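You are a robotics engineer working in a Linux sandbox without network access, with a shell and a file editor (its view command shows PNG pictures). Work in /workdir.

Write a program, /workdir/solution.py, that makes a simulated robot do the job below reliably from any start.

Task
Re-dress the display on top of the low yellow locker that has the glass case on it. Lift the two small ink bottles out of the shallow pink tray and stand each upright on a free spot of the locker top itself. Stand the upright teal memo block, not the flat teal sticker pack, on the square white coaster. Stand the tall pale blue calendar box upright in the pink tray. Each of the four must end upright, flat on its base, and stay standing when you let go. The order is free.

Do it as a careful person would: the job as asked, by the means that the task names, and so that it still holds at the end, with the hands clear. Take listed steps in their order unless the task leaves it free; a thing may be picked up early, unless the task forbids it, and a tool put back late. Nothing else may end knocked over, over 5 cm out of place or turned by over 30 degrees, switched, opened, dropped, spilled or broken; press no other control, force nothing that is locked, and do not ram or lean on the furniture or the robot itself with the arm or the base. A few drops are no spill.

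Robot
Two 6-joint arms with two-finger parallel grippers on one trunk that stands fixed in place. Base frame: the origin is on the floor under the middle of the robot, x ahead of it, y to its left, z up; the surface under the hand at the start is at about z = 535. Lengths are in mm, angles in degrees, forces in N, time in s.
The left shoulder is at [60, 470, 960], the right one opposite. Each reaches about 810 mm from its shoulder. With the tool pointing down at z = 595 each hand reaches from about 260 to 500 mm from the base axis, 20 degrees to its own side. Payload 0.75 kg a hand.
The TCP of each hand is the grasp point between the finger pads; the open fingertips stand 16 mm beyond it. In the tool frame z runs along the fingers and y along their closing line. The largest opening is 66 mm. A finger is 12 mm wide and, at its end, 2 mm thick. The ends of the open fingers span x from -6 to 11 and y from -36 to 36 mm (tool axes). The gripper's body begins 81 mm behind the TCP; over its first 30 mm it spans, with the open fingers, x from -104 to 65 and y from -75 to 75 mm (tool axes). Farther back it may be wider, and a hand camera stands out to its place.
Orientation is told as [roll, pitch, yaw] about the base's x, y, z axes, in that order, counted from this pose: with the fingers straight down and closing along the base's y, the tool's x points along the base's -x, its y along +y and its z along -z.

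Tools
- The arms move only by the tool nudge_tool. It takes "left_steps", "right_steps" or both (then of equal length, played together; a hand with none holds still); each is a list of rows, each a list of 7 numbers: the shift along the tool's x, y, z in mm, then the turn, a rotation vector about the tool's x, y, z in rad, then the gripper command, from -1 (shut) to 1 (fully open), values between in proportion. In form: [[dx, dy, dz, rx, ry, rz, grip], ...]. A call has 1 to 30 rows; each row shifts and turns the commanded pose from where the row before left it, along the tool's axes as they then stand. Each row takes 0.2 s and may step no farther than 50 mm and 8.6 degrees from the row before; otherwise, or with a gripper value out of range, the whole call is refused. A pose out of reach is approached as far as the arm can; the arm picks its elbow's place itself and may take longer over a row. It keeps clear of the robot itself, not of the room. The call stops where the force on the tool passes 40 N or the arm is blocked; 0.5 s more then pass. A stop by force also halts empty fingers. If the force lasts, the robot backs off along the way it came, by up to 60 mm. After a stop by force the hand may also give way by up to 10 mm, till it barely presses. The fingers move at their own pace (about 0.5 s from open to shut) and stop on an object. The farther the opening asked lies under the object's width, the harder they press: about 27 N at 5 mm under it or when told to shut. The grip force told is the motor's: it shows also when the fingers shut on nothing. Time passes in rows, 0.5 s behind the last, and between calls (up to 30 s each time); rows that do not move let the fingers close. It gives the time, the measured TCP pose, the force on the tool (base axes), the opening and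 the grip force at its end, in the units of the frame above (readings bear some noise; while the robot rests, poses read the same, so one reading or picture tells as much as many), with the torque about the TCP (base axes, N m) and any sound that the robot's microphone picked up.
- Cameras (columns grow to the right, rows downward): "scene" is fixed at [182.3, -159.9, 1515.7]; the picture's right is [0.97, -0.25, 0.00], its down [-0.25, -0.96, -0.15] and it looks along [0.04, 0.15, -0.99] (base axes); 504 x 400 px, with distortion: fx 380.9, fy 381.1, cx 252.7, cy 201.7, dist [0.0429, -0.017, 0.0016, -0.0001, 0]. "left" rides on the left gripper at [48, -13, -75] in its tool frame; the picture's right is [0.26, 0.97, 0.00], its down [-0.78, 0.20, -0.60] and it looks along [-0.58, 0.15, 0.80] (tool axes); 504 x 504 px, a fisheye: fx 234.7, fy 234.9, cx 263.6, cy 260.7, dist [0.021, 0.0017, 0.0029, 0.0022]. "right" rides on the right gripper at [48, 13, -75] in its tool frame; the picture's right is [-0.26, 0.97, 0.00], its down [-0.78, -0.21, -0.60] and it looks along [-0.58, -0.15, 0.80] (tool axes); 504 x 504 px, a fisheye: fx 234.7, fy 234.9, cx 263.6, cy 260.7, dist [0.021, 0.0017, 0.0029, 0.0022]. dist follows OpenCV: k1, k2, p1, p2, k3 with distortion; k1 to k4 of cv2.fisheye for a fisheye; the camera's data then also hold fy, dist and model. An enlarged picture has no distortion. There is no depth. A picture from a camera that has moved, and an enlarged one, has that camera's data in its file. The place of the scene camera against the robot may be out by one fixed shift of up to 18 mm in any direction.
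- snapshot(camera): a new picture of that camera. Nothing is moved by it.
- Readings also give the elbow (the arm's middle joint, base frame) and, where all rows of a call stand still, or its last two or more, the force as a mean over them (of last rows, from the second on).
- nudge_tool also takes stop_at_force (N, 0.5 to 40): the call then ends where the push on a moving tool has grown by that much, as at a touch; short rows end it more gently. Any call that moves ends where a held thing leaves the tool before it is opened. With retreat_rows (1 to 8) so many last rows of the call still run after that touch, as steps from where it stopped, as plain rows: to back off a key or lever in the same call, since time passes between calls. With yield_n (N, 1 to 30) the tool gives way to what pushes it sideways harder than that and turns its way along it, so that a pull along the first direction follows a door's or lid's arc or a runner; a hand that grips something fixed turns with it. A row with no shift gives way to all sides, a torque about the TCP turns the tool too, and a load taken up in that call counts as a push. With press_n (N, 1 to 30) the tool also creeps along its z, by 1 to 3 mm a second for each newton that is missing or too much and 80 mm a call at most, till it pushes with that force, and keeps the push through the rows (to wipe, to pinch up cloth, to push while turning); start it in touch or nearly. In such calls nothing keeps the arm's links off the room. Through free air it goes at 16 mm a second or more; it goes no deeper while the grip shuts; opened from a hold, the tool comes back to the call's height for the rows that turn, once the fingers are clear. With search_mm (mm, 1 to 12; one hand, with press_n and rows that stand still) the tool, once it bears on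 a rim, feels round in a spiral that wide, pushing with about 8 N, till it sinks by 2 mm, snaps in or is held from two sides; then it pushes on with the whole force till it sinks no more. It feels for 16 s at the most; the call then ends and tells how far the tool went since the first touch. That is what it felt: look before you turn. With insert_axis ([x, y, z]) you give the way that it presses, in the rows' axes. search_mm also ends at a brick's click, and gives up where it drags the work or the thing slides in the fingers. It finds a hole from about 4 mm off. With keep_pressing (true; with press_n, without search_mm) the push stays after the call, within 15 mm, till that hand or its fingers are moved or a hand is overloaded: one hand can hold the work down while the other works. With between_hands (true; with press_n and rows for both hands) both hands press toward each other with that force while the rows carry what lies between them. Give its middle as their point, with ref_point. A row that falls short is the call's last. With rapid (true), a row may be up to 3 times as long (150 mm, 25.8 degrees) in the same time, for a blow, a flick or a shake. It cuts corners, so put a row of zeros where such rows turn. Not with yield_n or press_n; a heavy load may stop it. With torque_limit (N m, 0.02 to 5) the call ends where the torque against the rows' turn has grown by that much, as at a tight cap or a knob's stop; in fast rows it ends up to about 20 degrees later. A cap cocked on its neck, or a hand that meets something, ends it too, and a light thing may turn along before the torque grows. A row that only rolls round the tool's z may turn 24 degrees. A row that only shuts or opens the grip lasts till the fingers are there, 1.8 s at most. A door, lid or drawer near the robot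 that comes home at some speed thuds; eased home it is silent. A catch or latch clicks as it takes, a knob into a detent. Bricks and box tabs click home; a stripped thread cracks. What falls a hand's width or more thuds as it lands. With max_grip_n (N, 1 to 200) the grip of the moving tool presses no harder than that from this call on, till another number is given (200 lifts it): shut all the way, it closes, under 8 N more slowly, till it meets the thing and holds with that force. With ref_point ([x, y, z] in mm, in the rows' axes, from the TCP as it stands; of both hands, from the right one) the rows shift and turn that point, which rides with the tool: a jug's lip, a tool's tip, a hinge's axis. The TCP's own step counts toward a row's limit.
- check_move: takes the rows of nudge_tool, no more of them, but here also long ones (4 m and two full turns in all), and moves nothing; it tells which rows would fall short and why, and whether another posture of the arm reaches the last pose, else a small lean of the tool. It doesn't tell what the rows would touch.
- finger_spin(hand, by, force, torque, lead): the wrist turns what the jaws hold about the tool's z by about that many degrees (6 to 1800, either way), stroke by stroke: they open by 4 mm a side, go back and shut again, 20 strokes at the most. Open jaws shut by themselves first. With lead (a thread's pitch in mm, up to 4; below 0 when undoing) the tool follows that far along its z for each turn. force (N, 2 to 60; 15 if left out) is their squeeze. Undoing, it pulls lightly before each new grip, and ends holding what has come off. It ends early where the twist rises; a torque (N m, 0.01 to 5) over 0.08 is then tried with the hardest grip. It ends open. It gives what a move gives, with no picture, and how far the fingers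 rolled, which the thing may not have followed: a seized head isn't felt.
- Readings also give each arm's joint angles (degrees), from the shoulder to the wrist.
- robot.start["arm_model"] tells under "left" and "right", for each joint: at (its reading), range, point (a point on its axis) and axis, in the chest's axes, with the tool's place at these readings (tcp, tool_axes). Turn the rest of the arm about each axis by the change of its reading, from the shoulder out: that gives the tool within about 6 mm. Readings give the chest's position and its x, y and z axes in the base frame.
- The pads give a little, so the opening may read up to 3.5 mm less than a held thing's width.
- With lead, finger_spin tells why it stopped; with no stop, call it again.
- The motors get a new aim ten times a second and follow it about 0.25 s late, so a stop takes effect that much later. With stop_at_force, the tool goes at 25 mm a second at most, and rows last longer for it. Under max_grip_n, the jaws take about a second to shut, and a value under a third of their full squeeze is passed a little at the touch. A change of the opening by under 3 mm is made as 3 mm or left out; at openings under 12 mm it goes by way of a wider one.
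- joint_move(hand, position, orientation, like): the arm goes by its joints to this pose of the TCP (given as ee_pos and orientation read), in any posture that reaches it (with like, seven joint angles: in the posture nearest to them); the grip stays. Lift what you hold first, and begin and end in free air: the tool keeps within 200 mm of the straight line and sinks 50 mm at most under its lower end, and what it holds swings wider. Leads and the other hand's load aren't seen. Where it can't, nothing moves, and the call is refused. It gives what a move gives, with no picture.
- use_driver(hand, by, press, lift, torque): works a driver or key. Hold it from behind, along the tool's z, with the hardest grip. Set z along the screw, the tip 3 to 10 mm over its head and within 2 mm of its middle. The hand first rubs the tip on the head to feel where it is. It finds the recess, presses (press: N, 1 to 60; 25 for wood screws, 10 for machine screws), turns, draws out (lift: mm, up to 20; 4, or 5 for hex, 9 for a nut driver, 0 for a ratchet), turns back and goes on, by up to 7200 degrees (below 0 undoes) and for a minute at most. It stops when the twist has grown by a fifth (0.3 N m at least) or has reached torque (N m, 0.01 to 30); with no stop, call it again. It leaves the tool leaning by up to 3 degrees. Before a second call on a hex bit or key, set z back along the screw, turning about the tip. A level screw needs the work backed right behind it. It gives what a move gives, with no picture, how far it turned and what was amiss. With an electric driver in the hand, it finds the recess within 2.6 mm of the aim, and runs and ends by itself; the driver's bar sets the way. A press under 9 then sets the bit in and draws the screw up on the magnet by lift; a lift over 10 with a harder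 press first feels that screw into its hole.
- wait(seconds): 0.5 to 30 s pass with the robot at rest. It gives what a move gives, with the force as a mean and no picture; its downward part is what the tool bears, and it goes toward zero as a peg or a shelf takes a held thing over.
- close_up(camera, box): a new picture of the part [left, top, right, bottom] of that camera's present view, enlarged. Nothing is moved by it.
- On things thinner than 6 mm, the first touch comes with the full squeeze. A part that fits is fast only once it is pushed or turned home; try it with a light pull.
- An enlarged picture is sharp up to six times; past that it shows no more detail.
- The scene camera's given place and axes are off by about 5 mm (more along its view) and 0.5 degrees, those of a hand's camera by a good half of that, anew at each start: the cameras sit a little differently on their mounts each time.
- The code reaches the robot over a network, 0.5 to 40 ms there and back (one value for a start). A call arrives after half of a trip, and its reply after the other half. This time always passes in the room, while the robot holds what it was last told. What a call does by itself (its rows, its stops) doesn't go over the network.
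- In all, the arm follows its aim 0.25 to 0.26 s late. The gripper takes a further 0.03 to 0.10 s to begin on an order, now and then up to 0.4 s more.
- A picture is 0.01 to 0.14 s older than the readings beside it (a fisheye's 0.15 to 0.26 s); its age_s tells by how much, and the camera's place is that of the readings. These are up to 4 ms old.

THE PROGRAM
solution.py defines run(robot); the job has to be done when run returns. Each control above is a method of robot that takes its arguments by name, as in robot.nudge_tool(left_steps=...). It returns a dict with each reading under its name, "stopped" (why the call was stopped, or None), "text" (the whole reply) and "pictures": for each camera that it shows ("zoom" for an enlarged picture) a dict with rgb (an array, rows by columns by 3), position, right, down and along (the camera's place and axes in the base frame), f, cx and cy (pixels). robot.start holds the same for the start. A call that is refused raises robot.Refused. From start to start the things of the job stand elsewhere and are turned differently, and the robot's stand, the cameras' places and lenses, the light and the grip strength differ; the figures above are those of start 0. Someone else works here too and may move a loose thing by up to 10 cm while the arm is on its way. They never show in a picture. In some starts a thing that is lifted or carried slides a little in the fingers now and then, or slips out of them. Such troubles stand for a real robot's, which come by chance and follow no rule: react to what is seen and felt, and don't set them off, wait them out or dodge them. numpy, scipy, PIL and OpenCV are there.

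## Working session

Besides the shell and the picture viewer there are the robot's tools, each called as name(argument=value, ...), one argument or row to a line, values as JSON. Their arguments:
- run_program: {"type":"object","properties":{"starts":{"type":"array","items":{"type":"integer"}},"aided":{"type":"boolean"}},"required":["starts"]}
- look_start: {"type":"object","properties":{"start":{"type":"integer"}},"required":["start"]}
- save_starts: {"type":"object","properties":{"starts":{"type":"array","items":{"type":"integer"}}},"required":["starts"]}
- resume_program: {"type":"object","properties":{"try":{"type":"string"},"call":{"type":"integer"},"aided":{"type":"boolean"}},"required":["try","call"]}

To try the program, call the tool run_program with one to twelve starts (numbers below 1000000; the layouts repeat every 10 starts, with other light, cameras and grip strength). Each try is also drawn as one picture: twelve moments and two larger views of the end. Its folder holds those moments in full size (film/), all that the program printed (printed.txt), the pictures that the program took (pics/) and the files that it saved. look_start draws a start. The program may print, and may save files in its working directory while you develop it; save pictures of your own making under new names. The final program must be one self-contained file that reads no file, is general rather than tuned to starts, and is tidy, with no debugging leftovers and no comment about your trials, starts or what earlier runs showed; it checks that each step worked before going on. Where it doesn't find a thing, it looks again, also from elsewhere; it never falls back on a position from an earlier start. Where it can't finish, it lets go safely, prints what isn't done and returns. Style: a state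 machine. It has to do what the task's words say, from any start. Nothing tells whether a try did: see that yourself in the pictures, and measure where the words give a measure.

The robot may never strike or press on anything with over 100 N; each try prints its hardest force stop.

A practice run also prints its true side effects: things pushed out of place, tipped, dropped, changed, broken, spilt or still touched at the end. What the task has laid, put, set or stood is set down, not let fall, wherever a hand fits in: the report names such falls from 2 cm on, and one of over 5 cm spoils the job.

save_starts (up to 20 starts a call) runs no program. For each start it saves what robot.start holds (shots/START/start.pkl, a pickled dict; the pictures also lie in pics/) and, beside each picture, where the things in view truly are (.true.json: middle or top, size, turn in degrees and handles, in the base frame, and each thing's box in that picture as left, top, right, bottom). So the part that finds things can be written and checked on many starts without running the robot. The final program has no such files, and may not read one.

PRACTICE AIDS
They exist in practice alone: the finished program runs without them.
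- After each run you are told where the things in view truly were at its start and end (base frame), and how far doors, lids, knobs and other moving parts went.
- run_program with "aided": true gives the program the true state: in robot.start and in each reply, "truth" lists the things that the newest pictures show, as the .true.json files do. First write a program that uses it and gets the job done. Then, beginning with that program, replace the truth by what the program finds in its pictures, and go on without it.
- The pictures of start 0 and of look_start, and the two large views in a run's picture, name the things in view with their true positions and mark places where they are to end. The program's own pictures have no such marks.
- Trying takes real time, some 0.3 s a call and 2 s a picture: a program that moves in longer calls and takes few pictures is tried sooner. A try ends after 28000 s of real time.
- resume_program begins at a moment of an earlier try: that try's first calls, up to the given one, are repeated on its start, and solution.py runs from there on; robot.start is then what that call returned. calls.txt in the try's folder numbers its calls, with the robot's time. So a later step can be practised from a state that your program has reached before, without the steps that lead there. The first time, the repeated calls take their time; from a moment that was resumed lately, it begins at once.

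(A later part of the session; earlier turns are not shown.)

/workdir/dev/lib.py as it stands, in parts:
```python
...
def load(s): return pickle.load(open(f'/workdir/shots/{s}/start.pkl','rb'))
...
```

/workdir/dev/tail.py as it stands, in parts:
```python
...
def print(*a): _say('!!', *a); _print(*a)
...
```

```bash
cd /workdir && cat src/g_job.py; cat dev/tail.py; cat dev/build.sh
```

```text
# ------------------------------------------------------------- state machine

ATTEMPTS = 7  # for each thing
TROUBLES = 25  # in all
LEG = 50.0  # how far a thing is carried between two looks
TRAY_INSIDE = (66.0, 51.0)  # half length and half width


class Job:
    """Each state does one step, checks it, and returns the next state."""

    def __init__(self, robot):
        self.world = World(robot)
        self.planner = Planner(self.world)
        self.things = self.world.things
        self.attempts = dict.fromkeys(BASES, 0)
        self.troubles = self.rounds = 0
        self.setbacks = 0  # troubles since the present thing was taken
        self.arm = self.thing = self.base = None
        self.grasp = None  # the tool's pose in the thing's frame
        self.goal = None  # the thing's pose in its base's frame
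        self.first_hold = self.planned_hold = None  # how it sat in the fingers: when taken, when lifted

    def run(self):
        state = self.survey
        while state:
            try:
                state = state()
            except (Trouble, self.world.robot.Refused) as trouble:
                print(f"{state.__name__}: {trouble}")
                self.troubles += 1
                state = self.recover if self.troubles < TROUBLES + 5 else None
        for name in self.undone():
            print(f"Not done: the {name} does not stand on the {BASES[name]}.")

    # --- checks

    def stands(self, thing):
        """Whether the thing is upright where it is to end."""
        base = self.things[BASES[thing.name]]
        if not (thing.known and base.known) or thing.pose[2, 2] < np.cos(3.2 * DEG) or self.world.holder(thing):
            return False
        foot = placed(thing.pose, block(*thing.size[:2], 0))
        if base.furniture:
            others = [other for other in self.world.known if other is not thing and not other.furniture]
            return self.world.inland(foot).min() > 5 and all(
                other.solids[0].distance(other.pose, foot + (0, 0, 2)).min() > 0 for other in others)
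        limits = TRAY_INSIDE if base.name == "tray" else (49.0, 49.0)
        return (np.abs(placed(inverse(base.pose), foot)[:, :2]) < np.add(limits, 1)).all()

    def undone(self):
        return [name for name in BASES if not self.stands(self.things[name])]

    def missing(self):
        needed = [*BASES, *BASES.values(), "tall glass", "low glass"]
        return [thing for thing in self.things.values() if thing.name in needed and not thing.known]

    def confirm(self, thing):
        if not thing.in_sight:
            raise Trouble(f"the {thing.name} is not seen where it should be")
        if self.world.holder(thing) and offset(self.planned_hold, thing.hold) > 13:
            raise Trouble(f"the {thing.name} slid in the fingers")

    def in_the_way(self, base):
        """Whether a thing that belongs elsewhere is on this base."""
        others = [self.things[name] for name in BASES if BASES[name] != base.name]
        return not base.furniture and any(
            gaps(other.solids[0], other.pose[None], base.solids[0], base.pose)[0] < 0
            if other.known else base.name == "tray" and "bottle" in other.name for other in others)

    # --- moves

    def travel(self, arm, goal):
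        """Go by a clear way; with a load, in short legs and with a look at it between them."""
        self.world.refresh()
        corners = self.planner.route(arm, goal)
        if not arm.load:
            return arm.move(*corners)
        stops = []
        for a, b in zip([arm.pose] + corners, corners):
            legs = int(offset(a, b) / LEG) + 1
            stops += list(between(a, b, arm.spin(a, b), np.arange(1, legs + 1) / legs))
        for stop in stops[:-1]:
            if offset(arm.pose, stop) > 12:
                arm.move(stop, speed=14)
                self.world.look(arm)
                self.confirm(arm.load)
        arm.move(goal, speed=14)

    def park(self, arm):
        goal = frame((300, 450 * arm.side, 850)) @ TOOL_DOWN
        if offset(arm.pose, goal) < 40:
            return
        if self.things["locker"].known:
            self.travel(arm, goal)
        else:
            arm.move(raised(arm.pose, max(0, goal[2, 3] - arm.pose[2, 3])), goal)

    def use(self, arm):
        for other in self.world.arms:
            if other is not arm:
                self.park(other)
        self.arm = arm

    def view_from_above(self, spot, turn):
        """Look down at this spot with the nearer hand, from above everything on the locker."""
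        arm = min(self.world.arms, key=lambda arm: np.linalg.norm(arm.shoulder - spot))
        self.use(arm)
        self.travel(arm, flat(np.clip(spot[0], 290, 380), spot[1], 790, turn * DEG) @ TOOL_DOWN)
        self.world.look(arm, self.things.values())

    def settle(self, target, watched, tolerance=2.0):
        """Go to target(), which follows what the pictures show, till the hand is there."""
        for _ in range(4):
            self.arm.reach(target())
            self.world.look(self.arm, doubted=watched)
            self.confirm(watched)
            error = offset(self.arm.pose, target())
            if error < tolerance or error > 25:
                break
        return error < 2 * tolerance

    def above(self, height):
        """The tool's pose that holds the thing this high over its goal."""
        return raised(self.base.pose @ self.goal, height) @ inverse(self.thing.hold)

    def hover(self, height):
        if not self.settle(lambda: self.above(height), self.thing):
            raise Trouble(f"the {self.thing.name} could not be lined up over the {self.base.name}")

    def face_base(self, over):
        """Go to this pose, or beside it where the held thing does not hide its base, and look."""
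        arm = self.arm
        ahead, aside = unit(over[:3, 0] * (1, 1, 0)), unit(over[:3, 1] * (1, 1, 0)) * arm.side
        shifts = [25 * aside, -45 * ahead, 60 * aside, -60 * aside, 0 * aside]
        poses = frame(shifts[-1:] if self.base.furniture else shifts) @ over
        costs = self.planner.risk(arm, poses) + 3 * np.arange(len(poses))
        for pose in poses[cheapest(costs, 4)]:
            self.travel(arm, pose)
            self.world.look(arm, doubted=None if self.base.furniture else self.base)
            self.confirm(self.thing)
            if self.base.furniture or self.base.in_sight:
                return
        raise Trouble(f"the place on the {self.base.name} cannot be seen")

    # --- states

    def survey(self):
        """Clear the view and find everything, from more places as long as something is missing."""
        for arm in self.world.arms:
            self.park(arm)
        self.world.look(self.world.scene, self.things.values())
        for turn, y in ((0, -100), (0, 150), (40, -300), (-40, 300), (70, -50), (-70, 50)):
            missing = self.missing()
            if not missing or (abs(turn) > 40 and not {t.name for t in missing} & {*BASES, *BASES.values()}):
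                break
            guess = missing[0].pose
            if guess is None and "bottle" in missing[0].name:
                guess = self.things["tray"].pose
            self.view_from_above(vec(340, y, TOP) if guess is None or abs(turn) == 40 else guess[:3, 3], turn)
        return self.choose

    def choose(self):
        """Take on the first thing that can be done now, by way of a free spot if need be."""
        self.planner.hurried = False
        for name in self.undone() if self.troubles < TROUBLES else ():
            thing, home = self.things[name], self.things[BASES[name]]
            if self.attempts[name] >= ATTEMPTS or not (thing.known and home.known) or self.in_the_way(home):
                continue
            for base in dict.fromkeys((home, self.things["locker"])):
                cost, arm, grasp = self.planner.pick(thing, base)
                if cost < BARRED:
                    self.attempts[name] += 1
                    self.thing, self.base, self.grasp = thing, base, inverse(thing.pose) @ grasp
                    self.use(arm)
                    return self.approach
            print(f"No safe grasp for the {name} as it stands.")
        return self.finish

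    def approach(self):
        """Go in by steps, looking each time; plan anew if the thing is no longer where it was."""
        arm, thing = self.arm, self.thing
        planned = thing.pose
        self.planner.tried.append(planned @ self.grasp)
        self.travel(arm, backed(planned @ self.grasp, HOVER + 40))
        self.world.look(arm, doubted=thing)
        self.confirm(thing)
        for distance in (48, 0):
            grasp = (thing.pose @ self.grasp)[None]
            if offset(planned, thing.pose) > 20 or self.planner.access(arm, thing, grasp)[0] >= BARRED:
                return self.choose
            if not self.settle(lambda: backed(thing.pose @ self.grasp, distance), thing, 2.5):
                raise Trouble(f"the fingers could not be set round the {thing.name}")
        return self.take

    def take(self):
        """Close the fingers and feel that they hold the thing."""
        arm, thing = self.arm, self.thing
        thing.handled = True
        arm.set_grip(0)
        if not thing.fits(arm.opening):
            raise Trouble(f"the fingers closed to {arm.opening} mm, not on the {thing.name}")
        self.world.attach(arm, thing)
        self.first_hold, self.setbacks = thing.hold, 0
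        return self.lift

    def lift(self):
        """Raise the thing to carrying height and see that it came along."""
        arm, thing = self.arm, self.thing
        self.world.refresh()
        self.planned_hold = thing.hold
        arm.reach(raised(arm.pose, max(0, TOP + LIFT - thing.bottom)))
        self.world.look(arm)
        self.confirm(thing)
        self.planned_hold = thing.hold
        return self.carry

    def carry(self):
        """Bring the thing over its place, and again if that is found to have changed."""
        arm, thing, base = self.arm, self.thing, self.base
        for _ in range(4):
            goal = self.planner.pair(arm, thing, base, arm.pose[None], np.zeros(1))[2]
            if goal is None:
                raise Trouble(f"the {thing.name} cannot be brought to the {base.name} in this grasp")
            self.goal = inverse(base.pose) @ goal
            foreseen = self.planner.access(arm, thing, self.above(0)[None])[0]
            self.face_base(self.above(LIFT + TOP - goal[2, 3]))
            if self.in_the_way(base):
                raise Trouble(f"the {base.name} is not free")
            if (offset(goal, base.pose @ self.goal) < 15
                    and self.planner.access(arm, thing, self.above(0)[None])[0] < foreseen + 5
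                    and (not base.furniture or self.planner.room(thing, goal[None, :3, 3])[0] > 8)):
                return self.line_up
        raise Trouble(f"the place for the {thing.name} keeps changing")

    def line_up(self):
        """Bring the thing right over its place, still clear of any rim."""
        self.arm.move(self.above(LIFT + TOP - (self.base.pose @ self.goal)[2, 3]), speed=12)
        self.hover(18)
        return self.set_down

    def set_down(self):
        """Lower the thing in small steps till the arm no longer follows."""
        arm, thing = self.arm, self.thing
        self.hover(6)
        for _ in range(6):
            before = arm.pose[2, 3]
            height = before - self.above(0)[2, 3]
            arm.move(self.above(height - 4), speed=3)
            if before - arm.pose[2, 3] < 2.7 and height < 5:
                return self.release
        raise Trouble(f"the {thing.name} did not come to rest on the {self.base.name}")

    def put_down(self):
        """Lower the thing where it is till it rests."""
        arm = self.arm
        for _ in range(60):
            before = arm.pose[2, 3]
            arm.move(raised(arm.pose, -5), speed=4)
            if before - arm.pose[2, 3] < 2:
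                break
        return self.release

    def release(self):
        """Open, draw back, and see that the thing stands."""
        arm, thing = self.arm, self.thing
        arm.set_grip(OPEN)
        self.world.detach(arm)
        arm.move(backed(arm.pose, HOVER + 15), speed=14)
        self.world.look(arm, doubted=thing)
        self.confirm(thing)
        return self.choose

    def recover(self):
        """Feel whether the thing is still in hand."""
        if self.arm is None:
            return self.survey
        if self.arm.load:
            self.arm.set_grip(0)
            if self.thing.fits(self.arm.opening) and self.setbacks < 6:
                return self.try_again
        return self.back_off

    def try_again(self):
        """Go on with the thing in hand; set it aside if it has slid far or the trouble comes back."""
        thing, locker = self.thing, self.things["locker"]
        self.world.refresh()
        self.setbacks += 1
        if self.setbacks > 4:
            return self.put_down
        here = flat(*thing.pose[:2, 3], TOP, heading(thing.pose))
        if (thing.in_sight and thing.pose[2, 2] > 0.8 and offset(self.first_hold, thing.hold) > 20
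                and self.planner.room(thing, here[None, :3, 3])[0] > 0):
            end = (here @ inverse(thing.hold))[None]
            if self.arm.strain(end)[0] + self.planner.access(self.arm, thing, end)[0] < BARRED:
                self.base, self.goal, self.planned_hold = locker, inverse(locker.pose) @ here, thing.hold
                return self.set_down
        if self.setbacks > 2:
            self.base, self.planner.hurried = locker, True
        return self.lift

    def back_off(self):
        """Get clear with the hand open, and give up what is no longer seen where it was."""
        arm = self.arm
        arm.set_grip(OPEN)
        self.world.detach(arm)
        if arm.pose[2, 3] < 740:
            arm.move(backed(arm.pose, 80), speed=14)
        self.world.look(arm, doubted=self.thing)
        for sought in (self.thing, self.base):
            if sought and not sought.furniture and not sought.in_sight:
                sought.known = False
        return self.survey

    def finish(self):
        """With the hands clear, see once more that everything stands; go on if it does not."""
        for arm in self.world.arms:
            self.park(arm)
        self.world.look(self.world.scene, self.things.values())
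        self.rounds += 1
        for name in {*BASES, *BASES.values()} - {"locker"}:
            self.things[name].known &= self.things[name].evidence > -0.15
        if not self.undone() or self.rounds > 3 or self.troubles >= TROUBLES:
            return None
        for name in self.undone():
            self.things[name].known = False
        return self.survey


def run(robot):
    Job(robot).run()


# ======================= development logging =======================
import pickle as _pk, time as _tm, traceback as _tb
_LOG = []; _TXT = []
def _say(*a): _TXT.append(' '.join(str(x) for x in a))
np.set_printoptions(precision=1, suppress=True, linewidth=200)
_D = np.array([1, 1, 1, 1 / DEG, 1 / DEG, 1 / DEG])
class _Rec:
    def __init__(s, robot): s._r = robot; s.start = robot.start; s.Refused = robot.Refused
    def __getattr__(s, name):
        def call(**k):
            r = getattr(s._r, name)(**k); d = {a: b for a, b in r.items() if a != 'text'}
            _LOG.append((name, k, d)); return r
        return call
def _wrap(cls, name, after):
    f = getattr(cls, name)
    def g(self, *a, **k):
        t = _tm.process_time(); r = f(self, *a, **k); after(self, r, _tm.process_time() - t, *a, **k); return r
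    g.__name__ = name; setattr(cls, name, g)
def _look(w, r, dt, cam, view, *a, **k):
    _say('#%d look' % len(_LOG), cam.name[0], '%.1fs' % dt, cam.error * _D, ' '.join('%s %d/%d' % (t.name[:3], t.sighting * 100, t.visible * 100) for t in w.known if t.visible > .1),
         *['hold %s' % (difference(np.eye(4), a.load.hold) * _D) for a in w.arms if a.load])
    _LOG[-1][2]['args'] = (bool(len(a[0])), a[1].name if a[1] else None)
    _LOG[-1][2]['belief'] = dict(view=view.pose, things={t.name: (t.pose, t.sighting) for t in w.known})
def _follow(a, r, dt, poses, **k):
    d = _LOG[-1][2]
    _say('#%d  move' % len(_LOG), a.name[0], len(poses), poses[-1][:3, 3], 'err', difference(poses[-1], a.pose) * _D, 'F', np.array(d[a.name + '_ft_force']), 'w', a.opening)
def _pick(p, r, dt, thing, base):
    _say('pick', thing.name, '%.1fs cost %.1f' % (dt, r[0]), *([r[1].name, 'at', thing.pose[:3, 3], 'tool z', r[2][:3, 2].round(2).tolist(), 'q', r[1].joints(r[2]) / DEG] if r[0] < BARRED else []))
_wrap(World, 'digest', _look); _wrap(Arm, 'follow', _follow); _wrap(Planner, 'pick', _pick)
_wrap(World, 'put', lambda w, r, dt, t, p: _say('  put', t.name, p[:3, 3], 'yaw %.0f up %.2f' % (np.arctan2(p[1, 0], p[0, 0]) / DEG, p[2, 2]), ''))
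_wrap(Planner, 'route', lambda p, r, dt, arm, goal: _say('  route %.1fs' % dt, *[c[:3, 3].round() for c in r]))
def _state(name):
    f = getattr(Job, name)
    def g(self): _say('==', name); return f(self)
    g.__name__ = name; setattr(Job, name, g)
for _n in STATES: _state(_n)
_print = print
def print(*a): _say('!!', *a); _print(*a)
def run(robot):
    job = Job(_Rec(robot))
    try: job.run()
    except Exception: _say(_tb.format_exc()); _print(_tb.format_exc())
    for t in job.world.known: _say('end', t.name, t.pose[:3, 3], '%.0f' % (np.arctan2(t.pose[1, 0], t.pose[0, 0]) / DEG))
    open('log.txt', 'w').write('\n'.join(_TXT) + '\n')
    _pk.dump(dict(start=dict(robot.start), log=_LOG, chart=(job.world.chart.seen, job.world.chart.bare)), open('log.pkl', 'wb'))
#!/bin/bash
cd /workdir; cat src/[a-z]_*.py > solution.py
if [ "$1" != final ]; then
python3 - <<'PY' >> solution.py
import re
s=open('/workdir/src/g_job.py').read(); s=s[s.index('# --- states'):]
print('STATES =',[n for n in re.findall(r'    def (\w+)\(self\):',s)])
PY
cat dev/tail.py >> solution.py; fi
python3 -c "import solution" && wc -l solution.py
```

```bash
cd /workdir && cat runs/011_start28/log.txt | tail -40; ls runs/011_start28; cat dev/tr.py dev/holds.py dev/rep.py dev/env.py
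```

```text
#126 look s 0.2s [ 0.7 -6.7  7.5  0.7  0.3 -0.2] loc 77/38 tra 65/85 coa 100/100 mem 85/100 cal 100/66 whi 66/75 bla 90/72 tea 100/100 pin 96/100 tal 91/100 low 100/75
== survey
  put memo block [555. 165. 535.] yaw 32 up 1.00 
#127 look s 0.5s [ 0.7 -6.6  7.1  0.7  0.3 -0.2] loc 77/38 tra 73/85 coa 97/100 mem 85/100 cal 100/66 whi 68/72 bla 90/70 tea 100/100 pin 96/100 tal 94/100 low 100/75
== choose
pick memo block 0.1s cost 1000.0
pick memo block 0.1s cost 1000.0
!! No safe grasp for the memo block as it stands.
== finish
#128 look s 0.2s [ 0.6 -6.6  6.9  0.7  0.3 -0.2] loc 77/38 tra 70/85 coa 100/100 mem 85/100 cal 100/66 whi 71/72 bla 87/72 tea 100/100 pin 96/100 tal 97/100 low 100/77
== survey
  put memo block [555. 165. 535.] yaw 32 up 1.00 
#129 look s 0.6s [ 0.5 -6.6  6.7  0.7  0.2 -0.2] loc 77/38 tra 70/85 coa 100/100 mem 85/100 cal 100/66 whi 72/75 bla 90/70 tea 100/100 pin 96/100 tal 94/100 low 100/77
== choose
pick memo block 0.0s cost 1000.0
pick memo block 0.1s cost 1000.0
!! No safe grasp for the memo block as it stands.
== finish
#130 look s 0.3s [ 0.4 -6.6  6.6  0.7  0.2 -0.2] loc 77/38 tra 70/85 coa 97/100 mem 85/100 cal 100/66 whi 68/72 bla 87/72 tea 100/100 pin 96/100 tal 94/100 low 100/75
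== survey
  put memo block [555. 165. 535.] yaw 32 up 1.00 
#131 look s 0.6s [ 0.4 -6.5  6.5  0.7  0.2 -0.2] loc 77/38 tra 73/85 coa 100/100 mem 85/100 cal 100/66 whi 75/72 bla 90/70 tea 100/100 pin 96/100 tal 94/100 low 100/77
== choose
pick memo block 0.1s cost 1000.0
pick memo block 0.1s cost 1000.0
!! No safe grasp for the memo block as it stands.
== finish
#132 look s 0.2s [ 0.3 -6.5  6.4  0.7  0.2 -0.2] loc 77/38 tra 70/85 coa 100/100 mem 85/100 cal 100/66 whi 77/70 bla 90/72 tea 100/100 pin 96/100 tal 94/100 low 100/77
!! Not done: the memo block does not stand on the coaster.
end locker [ 435.9 -200.3  534.5] -0
end tray [ 339.9 -163.4  535.1] 75
end coaster [300.5  26.  535.6] 30
end memo block [552.5 162.9 535. ] 30
end calendar box [ 340.5 -160.9  539.1] -105
end white-capped bottle [ 327.7 -330.5  535. ] 133
end black-capped bottle [ 457.1 -246.9  534.9] 104
end teal sticker pack [408.7 160.3 534.7] 90
end pink sticker pack [437.4 278.1 534.9] 105
end tall glass [484.3  26.7 536.6] -7
end low glass [515.7 -83.3 534.7] -2
calls.txt
film
film.png
log.pkl
log.txt
pics
printed.txt
solution.py
"""tr.py run name from to: log lines with truth of the named thing"""
import sys,glob,pickle,re
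run=glob.glob(f'/workdir/runs/{sys.argv[1]}')[0]; D=pickle.load(open(run+'/log.pkl','rb')); nm=sys.argv[2]; a,b=map(int,sys.argv[3:5]); n=0; mv=len(sys.argv)>5
for l in open(run+'/log.txt'):
    l=l.rstrip(); m=re.match(r'#(\d+)',l)
    if m: n=int(m[1])
    if not a<=n<=b or (l.startswith('  put') and nm[:3] not in l) or l.startswith('  route') and not mv or (' move ' in l and not mv): continue
    if ' look ' in l:
        l=re.sub(r' \d\.\ds \[[^\]]*\]','',l); l=re.sub(r' (loc|tea|pin|tal|low) \d+/\d+','',l); r=D['log'][n-1][2]
        B=[(k,v[0]) for k,v in r['belief']['things'].items() if nm in k]
        l+=' BEL '+' '.join('%.0f,%.0f,%.0f up%.2f'%(*p[:3,3],p[2,2]) for k,p in B)
        l+=' TRUE '+' '.join('%s y%s t%s z%s'%([int(c) for c in x['centre']],int(x['yaw']),x['tilt'],int(x['foot_top_z'][0])) for x in r.get('truth',[]) if nm in x['name'])
    print(re.sub(r' +',' ',l)[:230])
"""holds.py RUN [name]: true height of the held thing under the TCP, call by call"""
import sys,glob,pickle,numpy as np
for run in sorted(glob.glob(f'/workdir/runs/{sys.argv[1]}*')):
    D=pickle.load(open(run+'/log.pkl','rb')); cur=None; out=[]
    def flush():
        if out and (len(sys.argv)<3 or sys.argv[2] in cur): print(run[-11:],cur[:9],' '.join(out))
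        out.clear()
    for i,(name,k,r) in enumerate(D['log']):
        if name=='snapshot': continue
        h=next((h for h in('left','right') if h+'_steps' in k),None)
        if not h or k[h+'_steps'][-1][6]>0: flush(); continue
        p=np.array(r[h+'_ee_pos']); T=[x for x in r.get('truth',[]) if x['name'] in('ink bottle','memo block','boxed desk calendar')]
        if not T: continue
        x=min(T,key=lambda x:np.linalg.norm(np.array(x['centre'])-p))
        d=np.linalg.norm(np.array(x['centre'])-p)
        if not out: cur=x['name']; d0=p[2]-x['centre'][2]; t0=r['time']; out.append('#%d F%.0f'%(i+1,r[h+'_grip_force']))
        else: out.append('%.0fs:%d/%d'%(r['time']-t0,p[2]-x['centre'][2]-d0,x['tilt']))
    flush()
"""rep.py RUN: summary of aided runs"""
import sys,glob,pickle,numpy as np,re
np.set_printoptions(precision=0,suppress=True,linewidth=200)
for run in sorted(glob.glob(f'/workdir/runs/{sys.argv[1]}*')):
    D=pickle.load(open(run+'/log.pkl','rb')); txt=open(run+'/log.txt').read(); out=[run.split('/')[-1],'%d calls'%len(D['log'])]
    T=D['log'][-1][2].get('truth')
    if T:
        g=lambda n:[x for x in T if x['name']==n]
        for a,b in (('memo block','coaster'),('boxed desk calendar','nib drying tray')):
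            if g(a) and g(b):
                A,B=g(a)[0],g(b)[0]; d=np.subtract(A['centre'],B['centre']); y=np.radians(A['yaw']); c,s=np.cos(y),np.sin(y)
                out.append('%s (%.0f,%.0f) y%.0f z%d t%d'%(a[:3],c*d[0]+s*d[1],c*d[1]-s*d[0],(A['yaw']-B['yaw']+45)%90-45,A['centre'][2],A['tilt']))
        out+=['bot %s t%d'%(np.array(x['centre']),x['tilt']) for x in g('ink bottle')]
    print(' | '.join(out))
    L=txt.split('\n'); last=''
    for l in L:
        if l.startswith('#'): last=l.split()[0]
        if l.startswith('!!') or 'Error' in l: print('    ',last,l[:170])
    print('     picks:',' '.join(re.sub(r'pick (\w{3}).* cost (\d+)\.\d ?(\w?).*',r'\1\2\3',l) for l in L if l.startswith('pick')))
import sys,time; sys.path.insert(0,'/workdir/dev')
from lib import *
exec(''.join(open(f).read() for f in sorted(glob.glob('/workdir/src/[a-z]_*.py'))))
np.set_printoptions(precision=1,suppress=True,linewidth=200)
LAY=json.load(open('/workdir/dev/layouts.json'))
NAMES={'nib drying tray':'tray','coaster':'coaster','memo block':'memo block','boxed desk calendar':'calendar box','ink bottle':'bottle'}
def yawof(T): return np.degrees(np.arctan2(T[1,0],T[0,0]))
def errs(w,L):
    out={}
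    for t in w.things.values():
        c=[x for x in L if NAMES.get(x['name'],'?') in t.name and 'glass' not in t.name]
        if not c: continue
        if not t.known: out[t.name]=None; continue
        x=min(c,key=lambda x:np.linalg.norm(np.array(x['centre'][:2])-t.pose[:2,3])); per=np.degrees(t.period)
        out[t.name]=np.r_[t.pose[:2,3]-x['centre'][:2],(yawof(t.pose)-x['yaw']+per/2)%per-per/2]
    return out
def drawn(w,view,k=1.5,screens=False,gamma=1):
    im=cv2.resize((255*(view.rgb[:,:,::-1]/255)**gamma).astype(np.uint8),None,fx=k,fy=k,interpolation=cv2.INTER_CUBIC)
    items=[(s,t.pose,(0,0,255) if t.sighting>=.5 else (255,0,255)) for t in w.known for s in t.shown]
    if screens: items+=[(s,p,(0,255,0)) for s,p,g in view.screens]
    for s,T,col in items:
        P,o,rim=s.outline(T,view.eye)
        if s.colour=='yellow': rim[:]=True
        u,v=view.project(P[rim])
        for a,b in zip(u,v):
            if abs(a)<1e4 and abs(b)<1e4: cv2.circle(im,(int((a+.5)*k),int((b+.5)*k)),1,col,-1)
    return im
def sheet(ims,cols,path='/workdir/view/o.png'):
    h=max(i.shape[0] for i in ims);w=max(i.shape[1] for i in ims);rows=-(-len(ims)//cols)
    o=np.zeros((rows*h,cols*w,3),np.uint8)
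    for n,i in enumerate(ims): o[n//cols*h:n//cols*h+i.shape[0],n%cols*w:n%cols*w+i.shape[1]]=i
    cv2.imwrite(path,o)
class Fake:
    def __init__(s,start): s.start=start
def replay(run,upto):
    """World as believed after call `upto` of a logged run"""
    run=glob.glob(f'/workdir/runs/{run}')[0]; D=pickle.load(open(run+'/log.pkl','rb')); w=World(Fake(D['start'])); cams={c.name:c for c in [w.scene,*w.arms]}
    for name,k,r in D['log'][:upto]:
        if name!='snapshot':
            for a in w.arms: a.take(r)
            continue
        b=r['belief']; cam=cams[k['camera']]; v=View(r['pictures'][k['camera']]); known=w.known
        cam.error=difference(cam.read,b['view']@inverse(cam.mount))
        for t in w.things.values():
            t.known=t.name in b['things']
            if t.known: t.pose=b['things'][t.name][0]
            if t.known and t not in known and not t.furniture: w.chart.forget(t)
        w.aim(cam,v)
        if w.things['locker'].known: w.chart.add(v,w.known,w.inland(Chart.cells))
    return w
```

```bash
cd /workdir && cut -c1-210 runs/011_start10/log.txt | head -150
```

```text
== survey
#1  move l 26 [300. 450. 850.] err [-1.2 -2.3  0.6 -1.  -0.4 -0.1] F [13.2 -3.  -3.2] w 66.0
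#2  move r 13 [ 300. -450.  850.] err [ 0.6  1.6  0.6  0.2 -0.3 -0.2] F [15.   2.8 -4.2] w 66.0
  put locker [ 400. -176.  535.] yaw 0 up 1.00 
  put tray [ 355. -140.  535.] yaw 104 up 1.00 
  put coaster [260.  80. 535.] yaw 16 up 1.00 
  put calendar box [ 285. -335.  535.] yaw 0 up 1.00 
  put teal sticker pack [370. 180. 535.] yaw 88 up 1.00 
  put pink sticker pack [400. 300. 535.] yaw 104 up 1.00 
  put tall glass [450.  50. 535.] yaw 0 up 1.00 
  put low glass [480. -60. 535.] yaw 0 up 1.00 
#3 look s 3.1s [ 0.3 -2.3  7.6  0.2  0.   0. ] loc 91/59 tra 100/100 coa 100/100 cal 100/100 tea 100/100 pin 73/100 tal 100/100 low 100/66
  route 0.0s [ 340. -100.  851.] [ 340. -100.  790.]
#4  move r 22 [ 340. -100.  790.] err [-1.4 -3.  -5.2 -0.9  0.5  0.1] F [ 0.4 -0.4  5.8] w 66.0
  put white-capped bottle [ 348. -111.  539.] yaw 8 up 1.00 
  put black-capped bottle [ 366. -177.  539.] yaw 16 up 1.00 
  put black-capped bottle [ 363. -174.  539.] yaw -76 up 1.00 
  put black-capped bottle [ 366. -177.  539.] yaw 80 up 1.00 
#5 look r 2.7s [-8.  14.2  1.   2.2 -0.  -5.9] loc 85/32 tra 93/100 coa 100/94 cal 97/92 whi 96/72 bla 65/65 tea 69/100 pin 47/65 low 100/76
  route 0.0s [330. -89. 850.] [ 300. -450.  850.]
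#6  move r 22 [ 300. -450.  850.] err [ 0.3  2.1 -0.9  1.  -0.7 -0.1] F [14.5  2.6 -4.1] w 66.0
  route 0.0s [340. 150. 851.] [340. 150. 790.]
#7  move l 19 [340. 150. 790.] err [ 0.7  2.6 -6.7  0.9  0.4  0.2] F [ 3.5 -2.3  5.7] w 66.0
  put memo block [465. 185. 535.] yaw 64 up 1.00 
#8 look l 0.9s [-11.1  13.1   7.7   0.3   0.5   1.9] loc 90/18 tra 97/70 coa 100/100 mem 100/100 whi 82/65 bla 86/34 tea 100/100 pin 81/84
== choose
pick white-capped bottle 0.8s cost 11.9 right at [ 350.2 -113.2  538.9] tool z [-0.02, 0.1, -0.99] q [ 47.7  13.6  73.2   7.6  29.3 -66.9]
  route 0.0s [330. 166. 850.] [300. 450. 850.]
#9  move l 19 [300. 450. 850.] err [-0.4 -1.5  1.3 -0.9 -0.3 -0. ] F [12.6 -2.5 -3.5] w 66.0
== approach
  route 0.0s [ 353. -126.  849.] [ 353. -126.  699.]
#11  move r 33 [ 352.9 -125.9  699.2] err [-4.5 -5.2 -6.5 -0.9  0.9  0.6] F [-9.3 -9.9  9. ] w 66.0
  put black-capped bottle [ 364.9 -171.3  539. ] yaw 13 up 1.00 
#12 look r 0.6s [-9.  15.  -0.4  1.6 -0.6 -6.3] loc 50/18 tra 100/97 coa 76/68 mem 88/62 whi 85/77 bla 96/65 tea 53/100 pin 50/100 low 100/36
#13  move r 11 [ 351.1 -117.8  622.6] err [ 2.4 -1.1  0.  -0.2 -0.1 -0.3] F [-10.8 -10.    9.8] w 66.0
#14  move r 2 [ 351.1 -117.8  622.6] err [ 1.8  1.5  0.   0.6 -0.1  0.1] F [ 8.8  8.2 -6.2] w 66.0
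#15  move r 2 [ 351.1 -117.8  622.6] err [-0.9 -0.5 -1.1 -0.1 -0.   0. ] F [ 11.5  10.8 -14. ] w 66.0
#16  move r 2 [ 351.1 -117.8  622.6] err [-1.4 -1.9 -0.8 -0.5  0.3  0. ] F [-1.7 -1.7 -7.2] w 66.0
  put white-capped bottle [ 350.  -113.   538.9] yaw 13 up 1.00 
  put white-capped bottle [ 351. -111.  539.] yaw 8 up 1.00 
  put pink sticker pack [406.7 297.2 534.7] yaw 105 up 1.00 
  put pink sticker pack [405. 305. 535.] yaw 104 up 1.00 
  put pink sticker pack [405. 315. 535.] yaw 24 up 1.00 
  put pink sticker pack [400. 300. 535.] yaw 128 up 1.00 
#17 look r 2.8s [-7.9 15.2 -0.1  1.4 -0.6 -6.4] loc 40/12 tra 94/82 coa 44/65 mem 81/67 whi 78/75 bla 100/45 tea 53/100 pin 34/100 low 100/13
#18  move r 8 [ 350.  -112.9  574.9] err [ 1.8  0.4  1.7  0.3 -0.2 -0.2] F [-10.4 -10.4  11.4] w 66.0
#19  move r 2 [ 350.  -112.9  574.9] err [ 0.8  0.6 -0.1  0.3 -0.3 -0. ] F [ -9.8 -10.3  10.3] w 66.0
  put coaster [262.9  77.4 535.4] yaw 19 up 1.00 
  put white-capped bottle [ 350.1 -112.8  538.8] yaw 13 up 1.00 
  put white-capped bottle [ 351. -111.  539.] yaw 8 up 1.00 
  put pink sticker pack [406.6 297.2 534.7] yaw 105 up 1.00 
  put pink sticker pack [405. 310. 535.] yaw 104 up 1.00 
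  put pink sticker pack [400. 315. 535.] yaw 16 up 1.00 
  put pink sticker pack [400. 305. 535.] yaw 120 up 1.00 
#20 look r 3.2s [-7.9 15.1  0.1  1.3 -0.5 -6.5] tra 94/36 coa 40/65 mem 95/55 whi 76/77 bla 75/45 tea 53/100 pin 23/100
== take
  put white-capped bottle [ 351.7 -112.5  538.8] yaw 13 up 1.00 
== lift
#22  move r 5 [ 351.4 -111.7  602.9] err [-1.9 -1.6 -3.6 -0.3  0.2  0. ] F [ 10.4  10.2 -15.6] w 41.3
#23  move r 2 [ 351.4 -111.7  602.9] err [-2.4 -2.2 -1.4 -0.6  0.6  0.1] F [  2.6   0.7 -12.2] w 41.3
#24  move r 2 [ 351.4 -111.7  602.9] err [ 0.8  0.8  1.6  0.1 -0.2  0.1] F [  9.3  10.8 -14.3] w 41.3
#25  move r 2 [ 351.4 -111.7  602.9] err [ 1.5  1.   1.6  0.4 -0.1 -0.4] F [-1.8 -1.3  3.7] w 41.3
  put pink sticker pack [406.7 297.3 534.7] yaw 105 up 1.00 
  put pink sticker pack [405. 310. 535.] yaw 104 up 1.00 
  put pink sticker pack [410. 320. 535.] yaw 16 up 1.00 
  put pink sticker pack [410. 305. 535.] yaw 80 up 1.00 
#26 look r 1.4s [-7.9 14.8  0.1  1.5 -0.5 -6.4] tra 100/43 coa 68/42 whi 80/56 bla 94/40 tea 53/100 pin 37/92 low 100/16 hold [   5.6    0.    36.1  123.8 -124.5   -6.4]
== carry
  route 0.9s [ 415. -124.  605.] [ 455. -266.  605.] [ 455. -266.  604.]
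#27  move r 5 [ 383.5 -116.9  604.9] err [ 1.  -0.6  0.9 -0.  -0.3  0.4] F [-14.2 -12.2   9.5] w 41.3
  put pink sticker pack [406.7 297.3 534.7] yaw 105 up 1.00 
  put pink sticker pack [405. 305. 535.] yaw 104 up 1.00 
  put pink sticker pack [400. 315. 535.] yaw 32 up 1.00 
  put pink sticker pack [400. 300. 535.] yaw 120 up 1.00 
#28 look r 1.5s [-7.6 14.9  0.3  1.5 -0.4 -6.4] tra 100/47 mem 95/57 whi 91/54 bla 100/23 tea 53/100 pin 34/100 tal 100/13 hold [   5.9    0.    36.   123.9 -124.7   -6.3]
#29  move r 5 [ 415.2 -124.1  604.9] err [ 0.4 -2.1 -0.9 -0.   0.1 -0. ] F [-13.9 -11.4   9.6] w 41.3
#30 look r 0.3s [-7.4 14.8 -0.1  1.4 -0.6 -6.4] tra 100/45 mem 83/60 whi 88/56 bla 77/61 tea 47/65 pin 45/84 tal 73/63 hold [   5.6    0.    36.   124.1 -124.8   -6.2]
#31  move r 7 [ 428.3 -171.5  604.9] err [-0.4  0.1 -2.8  0.2  0.1 -0.1] F [ 14.5  11.1 -15.5] w 41.3
  put pink sticker pack [400. 315. 535.] yaw 32 up 1.00 
  put pink sticker pack [395. 310. 535.] yaw 56 up 1.00 
  put pink sticker pack [400. 300. 535.] yaw 136 up 1.00 
#32 look r 1.5s [-6.6 13.3 -0.1  1.1 -0.7 -6.5] tra 95/47 mem 91/57 whi 91/54 bla 90/45 tea 75/30 pin 12/30 tal 77/61 low 100/22 hold [   5.5    0.    36.   124.1 -124.9   -5.9]
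!! carry: the right arm stopped: stopped in row 8 (right hand): the held thing left the tool; the commanded pose is now the measured one
== recover
== back_off
  put white-capped bottle [ 443.1 -220.9  535. ] yaw -10 up 1.00 
#36  move r 11 [ 441.8 -227.9  685.9] err [-1.8 -1.1 -4.4 -0.1  0.6 -0.3] F [ 12.5   8.  -11.7] w 65.9
  put white-capped bottle [ 441. -270.  535.] yaw 8 up 1.00 
  put pink sticker pack [406.9 297.3 534.6] yaw 105 up 1.00 
  put pink sticker pack [405. 300. 535.] yaw 96 up 1.00 
  put pink sticker pack [350. 290. 535.] yaw 104 up 1.00 
  put pink sticker pack [415. 295. 535.] yaw 72 up 1.00 
#37 look r 5.1s [-5.9 12.5  0.5  1.1 -0.8 -6.5] loc 79/24 tra 72/60 mem 95/55 whi 100/68 bla 86/50 tea 63/42 pin 30/50 tal 93/80 low 100/77
== survey
  route 0.0s [ 440. -228.  850.] [ 300. -450.  850.]
#39  move r 29 [ 300. -450.  850.] err [ 2.7 -0.2  2.4  0.6 -1.3  0.3] F [14.3  0.9 -6.7] w 65.9
#40 look s 0.3s [ 0.8 -7.2 10.3  0.2 -0.2 -0. ] loc 91/60 tra 100/100 coa 100/100 mem 77/100 cal 100/100 whi 81/61 bla 90/68 tea 100/100 pin 76/100 tal 100/100 low 100/63
== choose
pick black-capped bottle 1.0s cost 12.7 right at [ 367.6 -180.7  539.1] tool z [-0.08, 0.3, -0.95] q [33.4 15.4 84.  43.8 24.8 62.3]
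== approach
  route 0.0s [ 377. -218.  852.] [ 377. -218.  690.]
#41  move r 28 [ 377.1 -218.2  690. ] err [-4.7 -3.8 -4.3 -0.6  1.   0. ] F [-10.9  -7.7   8. ] w 65.9
#42 look r 0.3s [-4.6  6.  -1.9  0.2  0.4 -6.5] loc 64/16 tra 95/100 cal 79/48 whi 88/20 bla 92/56 low 100/22
#43  move r 11 [ 371.3 -195.   616.8] err [ 1.7 -0.2 -1.4  0.1  0.2 -0.4] F [-9.5 -6.6 12. ] w 65.9
#44  move r 2 [ 371.3 -195.   616.8] err [ 0.8  1.1 -0.5 -0.2 -0.4  0.1] F [ 10.    5.3 -15.4] w 65.9
#45  move r 2 [ 371.3 -195.   616.8] err [ 0.5 -0.1 -0.4 -0.  -0.3  0.1] F [  9.8   7.2 -14.4] w 65.9
#46 look r 0.3s [-3.6  5.7 -1.9  0.1  0.5 -6.6] tra 100/84 cal 72/44 whi 45/25 bla 88/42 low 100/13
#47  move r 8 [ 367.5 -180.7  571.1] err [-0.4  0.1  2.   0.1  0.4  0.1] F [-6.4 -5.7 10.2] w 65.9
#48  move r 2 [ 367.5 -180.7  571.1] err [ 0.  -0.1  0.3  0.   0.2  0.1] F [-7.8 -6.4 12. ] w 65.9
#49 look r 0.3s [-3.6  5.5 -2.5  0.2  0.5 -6.6] tra 100/69 cal 69/26 whi 36/25 bla 86/50
== take
  put black-capped bottle [ 369.  -180.1  539.1] yaw 14 up 1.00 
== lift
#51  move r 5 [ 368.9 -179.9  598. ] err [-1.1 -1.2 -2.7 -0.4  0.3  0. ] F [  9.1   6.2 -17.6] w 41.3
#52  move r 2 [ 368.9 -179.9  598. ] err [-0.9  0.2 -0.2  0.1  0.   0.2] F [  7.3   6.2 -17.5] w 41.3
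#53 look r 0.3s [-3.5  5.1 -2.   0.2  0.4 -6.6] tra 100/60 cal 64/28 bla 92/29 low 100/11 hold [ -9.2   0.4  28.8 117.7 117.5  19. ]
== carry
  route 0.0s [277. -28. 598.] [277. -28. 597.]
#54  move r 7 [ 344.7 -142.   598.1] err [ 1.6 -1.8  1.5  0.  -0.2  0. ] F [-6.9 -6.4  8.3] w 41.3
#55 look r 0.3s [-3.5  6.1 -1.6  0.4  0.5 -6.4] tra 100/60 cal 93/30 bla 100/27 low 100/19 hold [ -9.1   0.4  28.7 117.8 117.6  19. ]
#56  move r 7 [ 322.3 -104.1  598.1] err [ 0.9 -0.1  0.4 -0.2 -0.   0.1] F [-7.6 -8.7  8.2] w 41.3
  put black-capped bottle [ 322.8 -102.6  568.4] yaw 14 up 1.00 
  put black-capped bottle [ 320.2 -102.4  578.7] yaw 15 up 0.99 
  put black-capped bottle [317.2 -91.1 575.4] yaw 16 up 0.97 
  put black-capped bottle [ 329.1 -127.5  568. ] yaw 14 up 0.88 
#57 look r 2.8s [-3.7  7.6 -1.6  0.5  0.5 -6.6] tra 80/52 coa 100/36 cal 100/28 bla 100/22 hold [ -9.    0.4  28.7 117.8 117.6  18.9]
#58  move r 6 [299.9 -66.2 598.1] err [ 2.  -0.4 -0.6 -0.3 -0.  -0.3] F [ -7.9 -11.   10.1] w 41.3
  put black-capped bottle [301.4 -65.2 568.4] yaw 14 up 1.00 
  put black-capped bottle [298.3 -63.1 578.5] yaw 15 up 0.99 
  put black-capped bottle [295.9 -53.8 575.3] yaw 16 up 0.97 
  put black-capped bottle [307.6 -90.2 567.9] yaw 14 up 0.88 
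#59 look r 2.7s [-3.7  8.9 -0.9  0.9  0.5 -6.6] tra 100/29 coa 100/55 cal 86/30 bla 100/18 hold [ -8.9   0.4  28.6 117.9 117.6  18.9]
#60  move r 7 [277.5 -28.3 598.1] err [ 1.4  0.  -0.4 -0.2 -0.1 -0. ] F [ -8.7 -12.5  10. ] w 41.3
  put black-capped bottle [277.6 -25.6 568.8] yaw 15 up 1.00 
  put black-capped bottle [275.1 -25.5 579.1] yaw 16 up 0.99 
  put black-capped bottle [272.1 -14.2 575.8] yaw 17 up 0.97 
  put black-capped bottle [281.4 -20.5 575.6] yaw 12 up 0.98 
#61 look r 2.6s [-4.5 11.   0.4  1.1  0.8 -6.5] tra 100/41 coa 100/81 cal 90/40 bla 100/15 hold [ -8.9   0.4  28.6 118.  117.6  18.8]
#62  move r 2 [277.5 -28.3 597.2] err [0.7 0.1 0.3 0.1 0.1 0. ] F [-3.7 -4.4  4.3] w 41.3
  put black-capped bottle [277.5 -27.7 567.2] yaw 15 up 1.00 
  put black-capped bottle [275.  -27.7 577.5] yaw 16 up 0.99 
  put black-capped bottle [272.  -16.4 574.2] yaw 17 up 0.97 
  put black-capped bottle [281.4 -22.8 574. ] yaw 12 up 0.98 
#63 look r 2.3s [-4.4 11.   0.3  1.1  0.8 -6.4] tra 100/41 coa 100/81 cal 90/40 bla 100/15 hold [ -8.8   0.4  28.7 118.1 117.6  18.7]
== line_up
#64  move r 2 [277.4 -28.6 597. ] err [ 1.4  0.2 -0.5  0.1 -0.2  0.1] F [1.3 1.9 1.5] w 41.3
#65  move r 3 [277.4 -28.6 582.9] err [-0.2  0.5  1.3  0.1 -0.   0.1] F [ -7.3 -11.7  11.3] w 41.3
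#66  move r 2 [277.4 -28.6 582.9] err [-0.3  0.7  0.8  0.2  0.   0.2] F [-4.9 -7.6  9.4] w 41.3
  put black-capped bottle [276.4 -27.4 553.4] yaw 15 up 1.00 
  put black-capped bottle [273.3 -25.4 563.5] yaw 16 up 0.99 
```

```bash
cd /workdir && export OMP_NUM_THREADS=1 OPENBLAS_NUM_THREADS=1; python3 dev/holds.py 011_start10; python3 dev/tr.py 011_start10 white 30 42 m; python3 - <<'E'
import pickle
D=pickle.load(open('runs/011_start10/log.pkl','rb'))
for i in (31,32,33,34,35,36):
    n,k,r=D['log'][i]
    print(i+1,n,r.get('stopped'),r['time'],r['right_ee_pos'],r['right_gripper_width'],r.get('sounds'),[ (x['centre'],x['yaw'],x['tilt'],x.get('foot_top_z')) for x in r.get('truth',[]) if x['name']=='ink bottle'])
print(D['log'][32][2].keys())
E
cat runs/011_start10/printed.txt
```

```text
011_start10 ink bottl #21 F22 2s:0/0 3s:0/1 5s:0/0 6s:0/1 10s:0/1 14s:0/0 16s:0/0 20s:46/90 22s:46/90
011_start10 ink bottl #50 F21 2s:1/4 3s:1/5 6s:1/5 9s:0/5 14s:0/5 19s:0/5 23s:0/5 26s:0/4 28s:0/4 29s:0/4 33s:0/4 35s:0/4 38s:0/4 40s:-1/4 42s:0/5 43s:0/4 44s:0/4 47s:-1/8 48s:-1/9 50s:-1/9 51s:-1/9 53s:-1/9 54s:-1/9 56s:-1/9 57s:-1/9 59s:-1/9 61s:-1/8 63s:-2/8 64s:-3/7 66s:-2/7
011_start10 boxed des #107 F21 2s:0/1 3s:0/0 6s:1/1 9s:2/1 11s:1/1 14s:2/1 20s:1/1 23s:2/0 24s:2/0 26s:2/0 28s:1/0 29s:1/0 31s:1/1 33s:1/1 34s:1/1 36s:1/1 38s:1/0 40s:1/0
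011_start10 memo bloc #149 F21 2s:29/0 4s:29/0 5s:29/1 6s:29/1 9s:29/1 11s:29/1 12s:28/1 14s:29/1 16s:29/2 18s:104/90 20s:104/90
#30 look r tra 100/45 mem 83/60 whi 88/56 bla 77/61 hold [ 5.6 0. 36. 124.1 -124.8 -6.2] BEL 415,-127,567 up1.00 TRUE 
#31 move r 7 [ 428.3 -171.5 604.9] err [-0.4 0.1 -2.8 0.2 0.1 -0.1] F [ 14.5 11.1 -15.5] w 41.3
#32 look r tra 95/47 mem 91/57 whi 91/54 bla 90/45 hold [ 5.5 0. 36. 124.1 -124.9 -5.9] BEL 428,-173,566 up1.00 TRUE 
!! carry: the right arm stopped: stopped in row 8 (right hand): the held thing left the tool; the commanded pose is now the measured one
== recover
== back_off
 put white-capped bottle [ 443.1 -220.9 535. ] yaw -10 up 1.00
#36 move r 11 [ 441.8 -227.9 685.9] err [-1.8 -1.1 -4.4 -0.1 0.6 -0.3] F [ 12.5 8. -11.7] w 65.9
 put white-capped bottle [ 441. -270. 535.] yaw 8 up 1.00
#37 look r tra 72/60 mem 95/55 whi 100/68 bla 86/50 BEL 440,-268,535 up1.00 TRUE 
== survey
 route 0.0s [ 440. -228. 850.] [ 300. -450. 850.]
#39 move r 29 [ 300. -450. 850.] err [ 2.7 -0.2 2.4 0.6 -1.3 0.3] F [14.3 0.9 -6.7] w 65.9
#40 look s tra 100/100 coa 100/100 mem 77/100 cal 100/100 whi 81/61 bla 90/68 BEL 440,-268,535 up1.00 TRUE 
== choose
pick black-capped bottle 1.0s cost 12.7 right at [ 367.6 -180.7 539.1] tool z [-0.08, 0.3, -0.95] q [33.4 15.4 84. 43.8 24.8 62.3]
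== approach
 route 0.0s [ 377. -218. 852.] [ 377. -218. 690.]
#41 move r 28 [ 377.1 -218.2 690. ] err [-4.7 -3.8 -4.3 -0.6 1. 0. ] F [-10.9 -7.7 8. ] w 65.9
#42 look r tra 95/100 cal 79/48 whi 88/20 bla 92/56 BEL 440,-268,535 up1.00 TRUE 
carry: the right arm stopped: stopped in row 8 (right hand): the held thing left the tool; the commanded pose is now the measured one
set_down: the black-capped bottle slid in the fingers
lift: the memo block slid in the fingers
carry: the left arm stopped: stopped in row 5 (left hand): the held thing left the tool; the commanded pose is now the measured one
No safe grasp for the memo block as it stands.
No safe grasp for the memo block as it stands.
No safe grasp for the memo block as it stands.
No safe grasp for the memo block as it stands.
Not done: the memo block does not stand on the coaster.Traceback (most recent call last):
  File "<stdin>", line 5, in <module>
KeyError: 'time'
```

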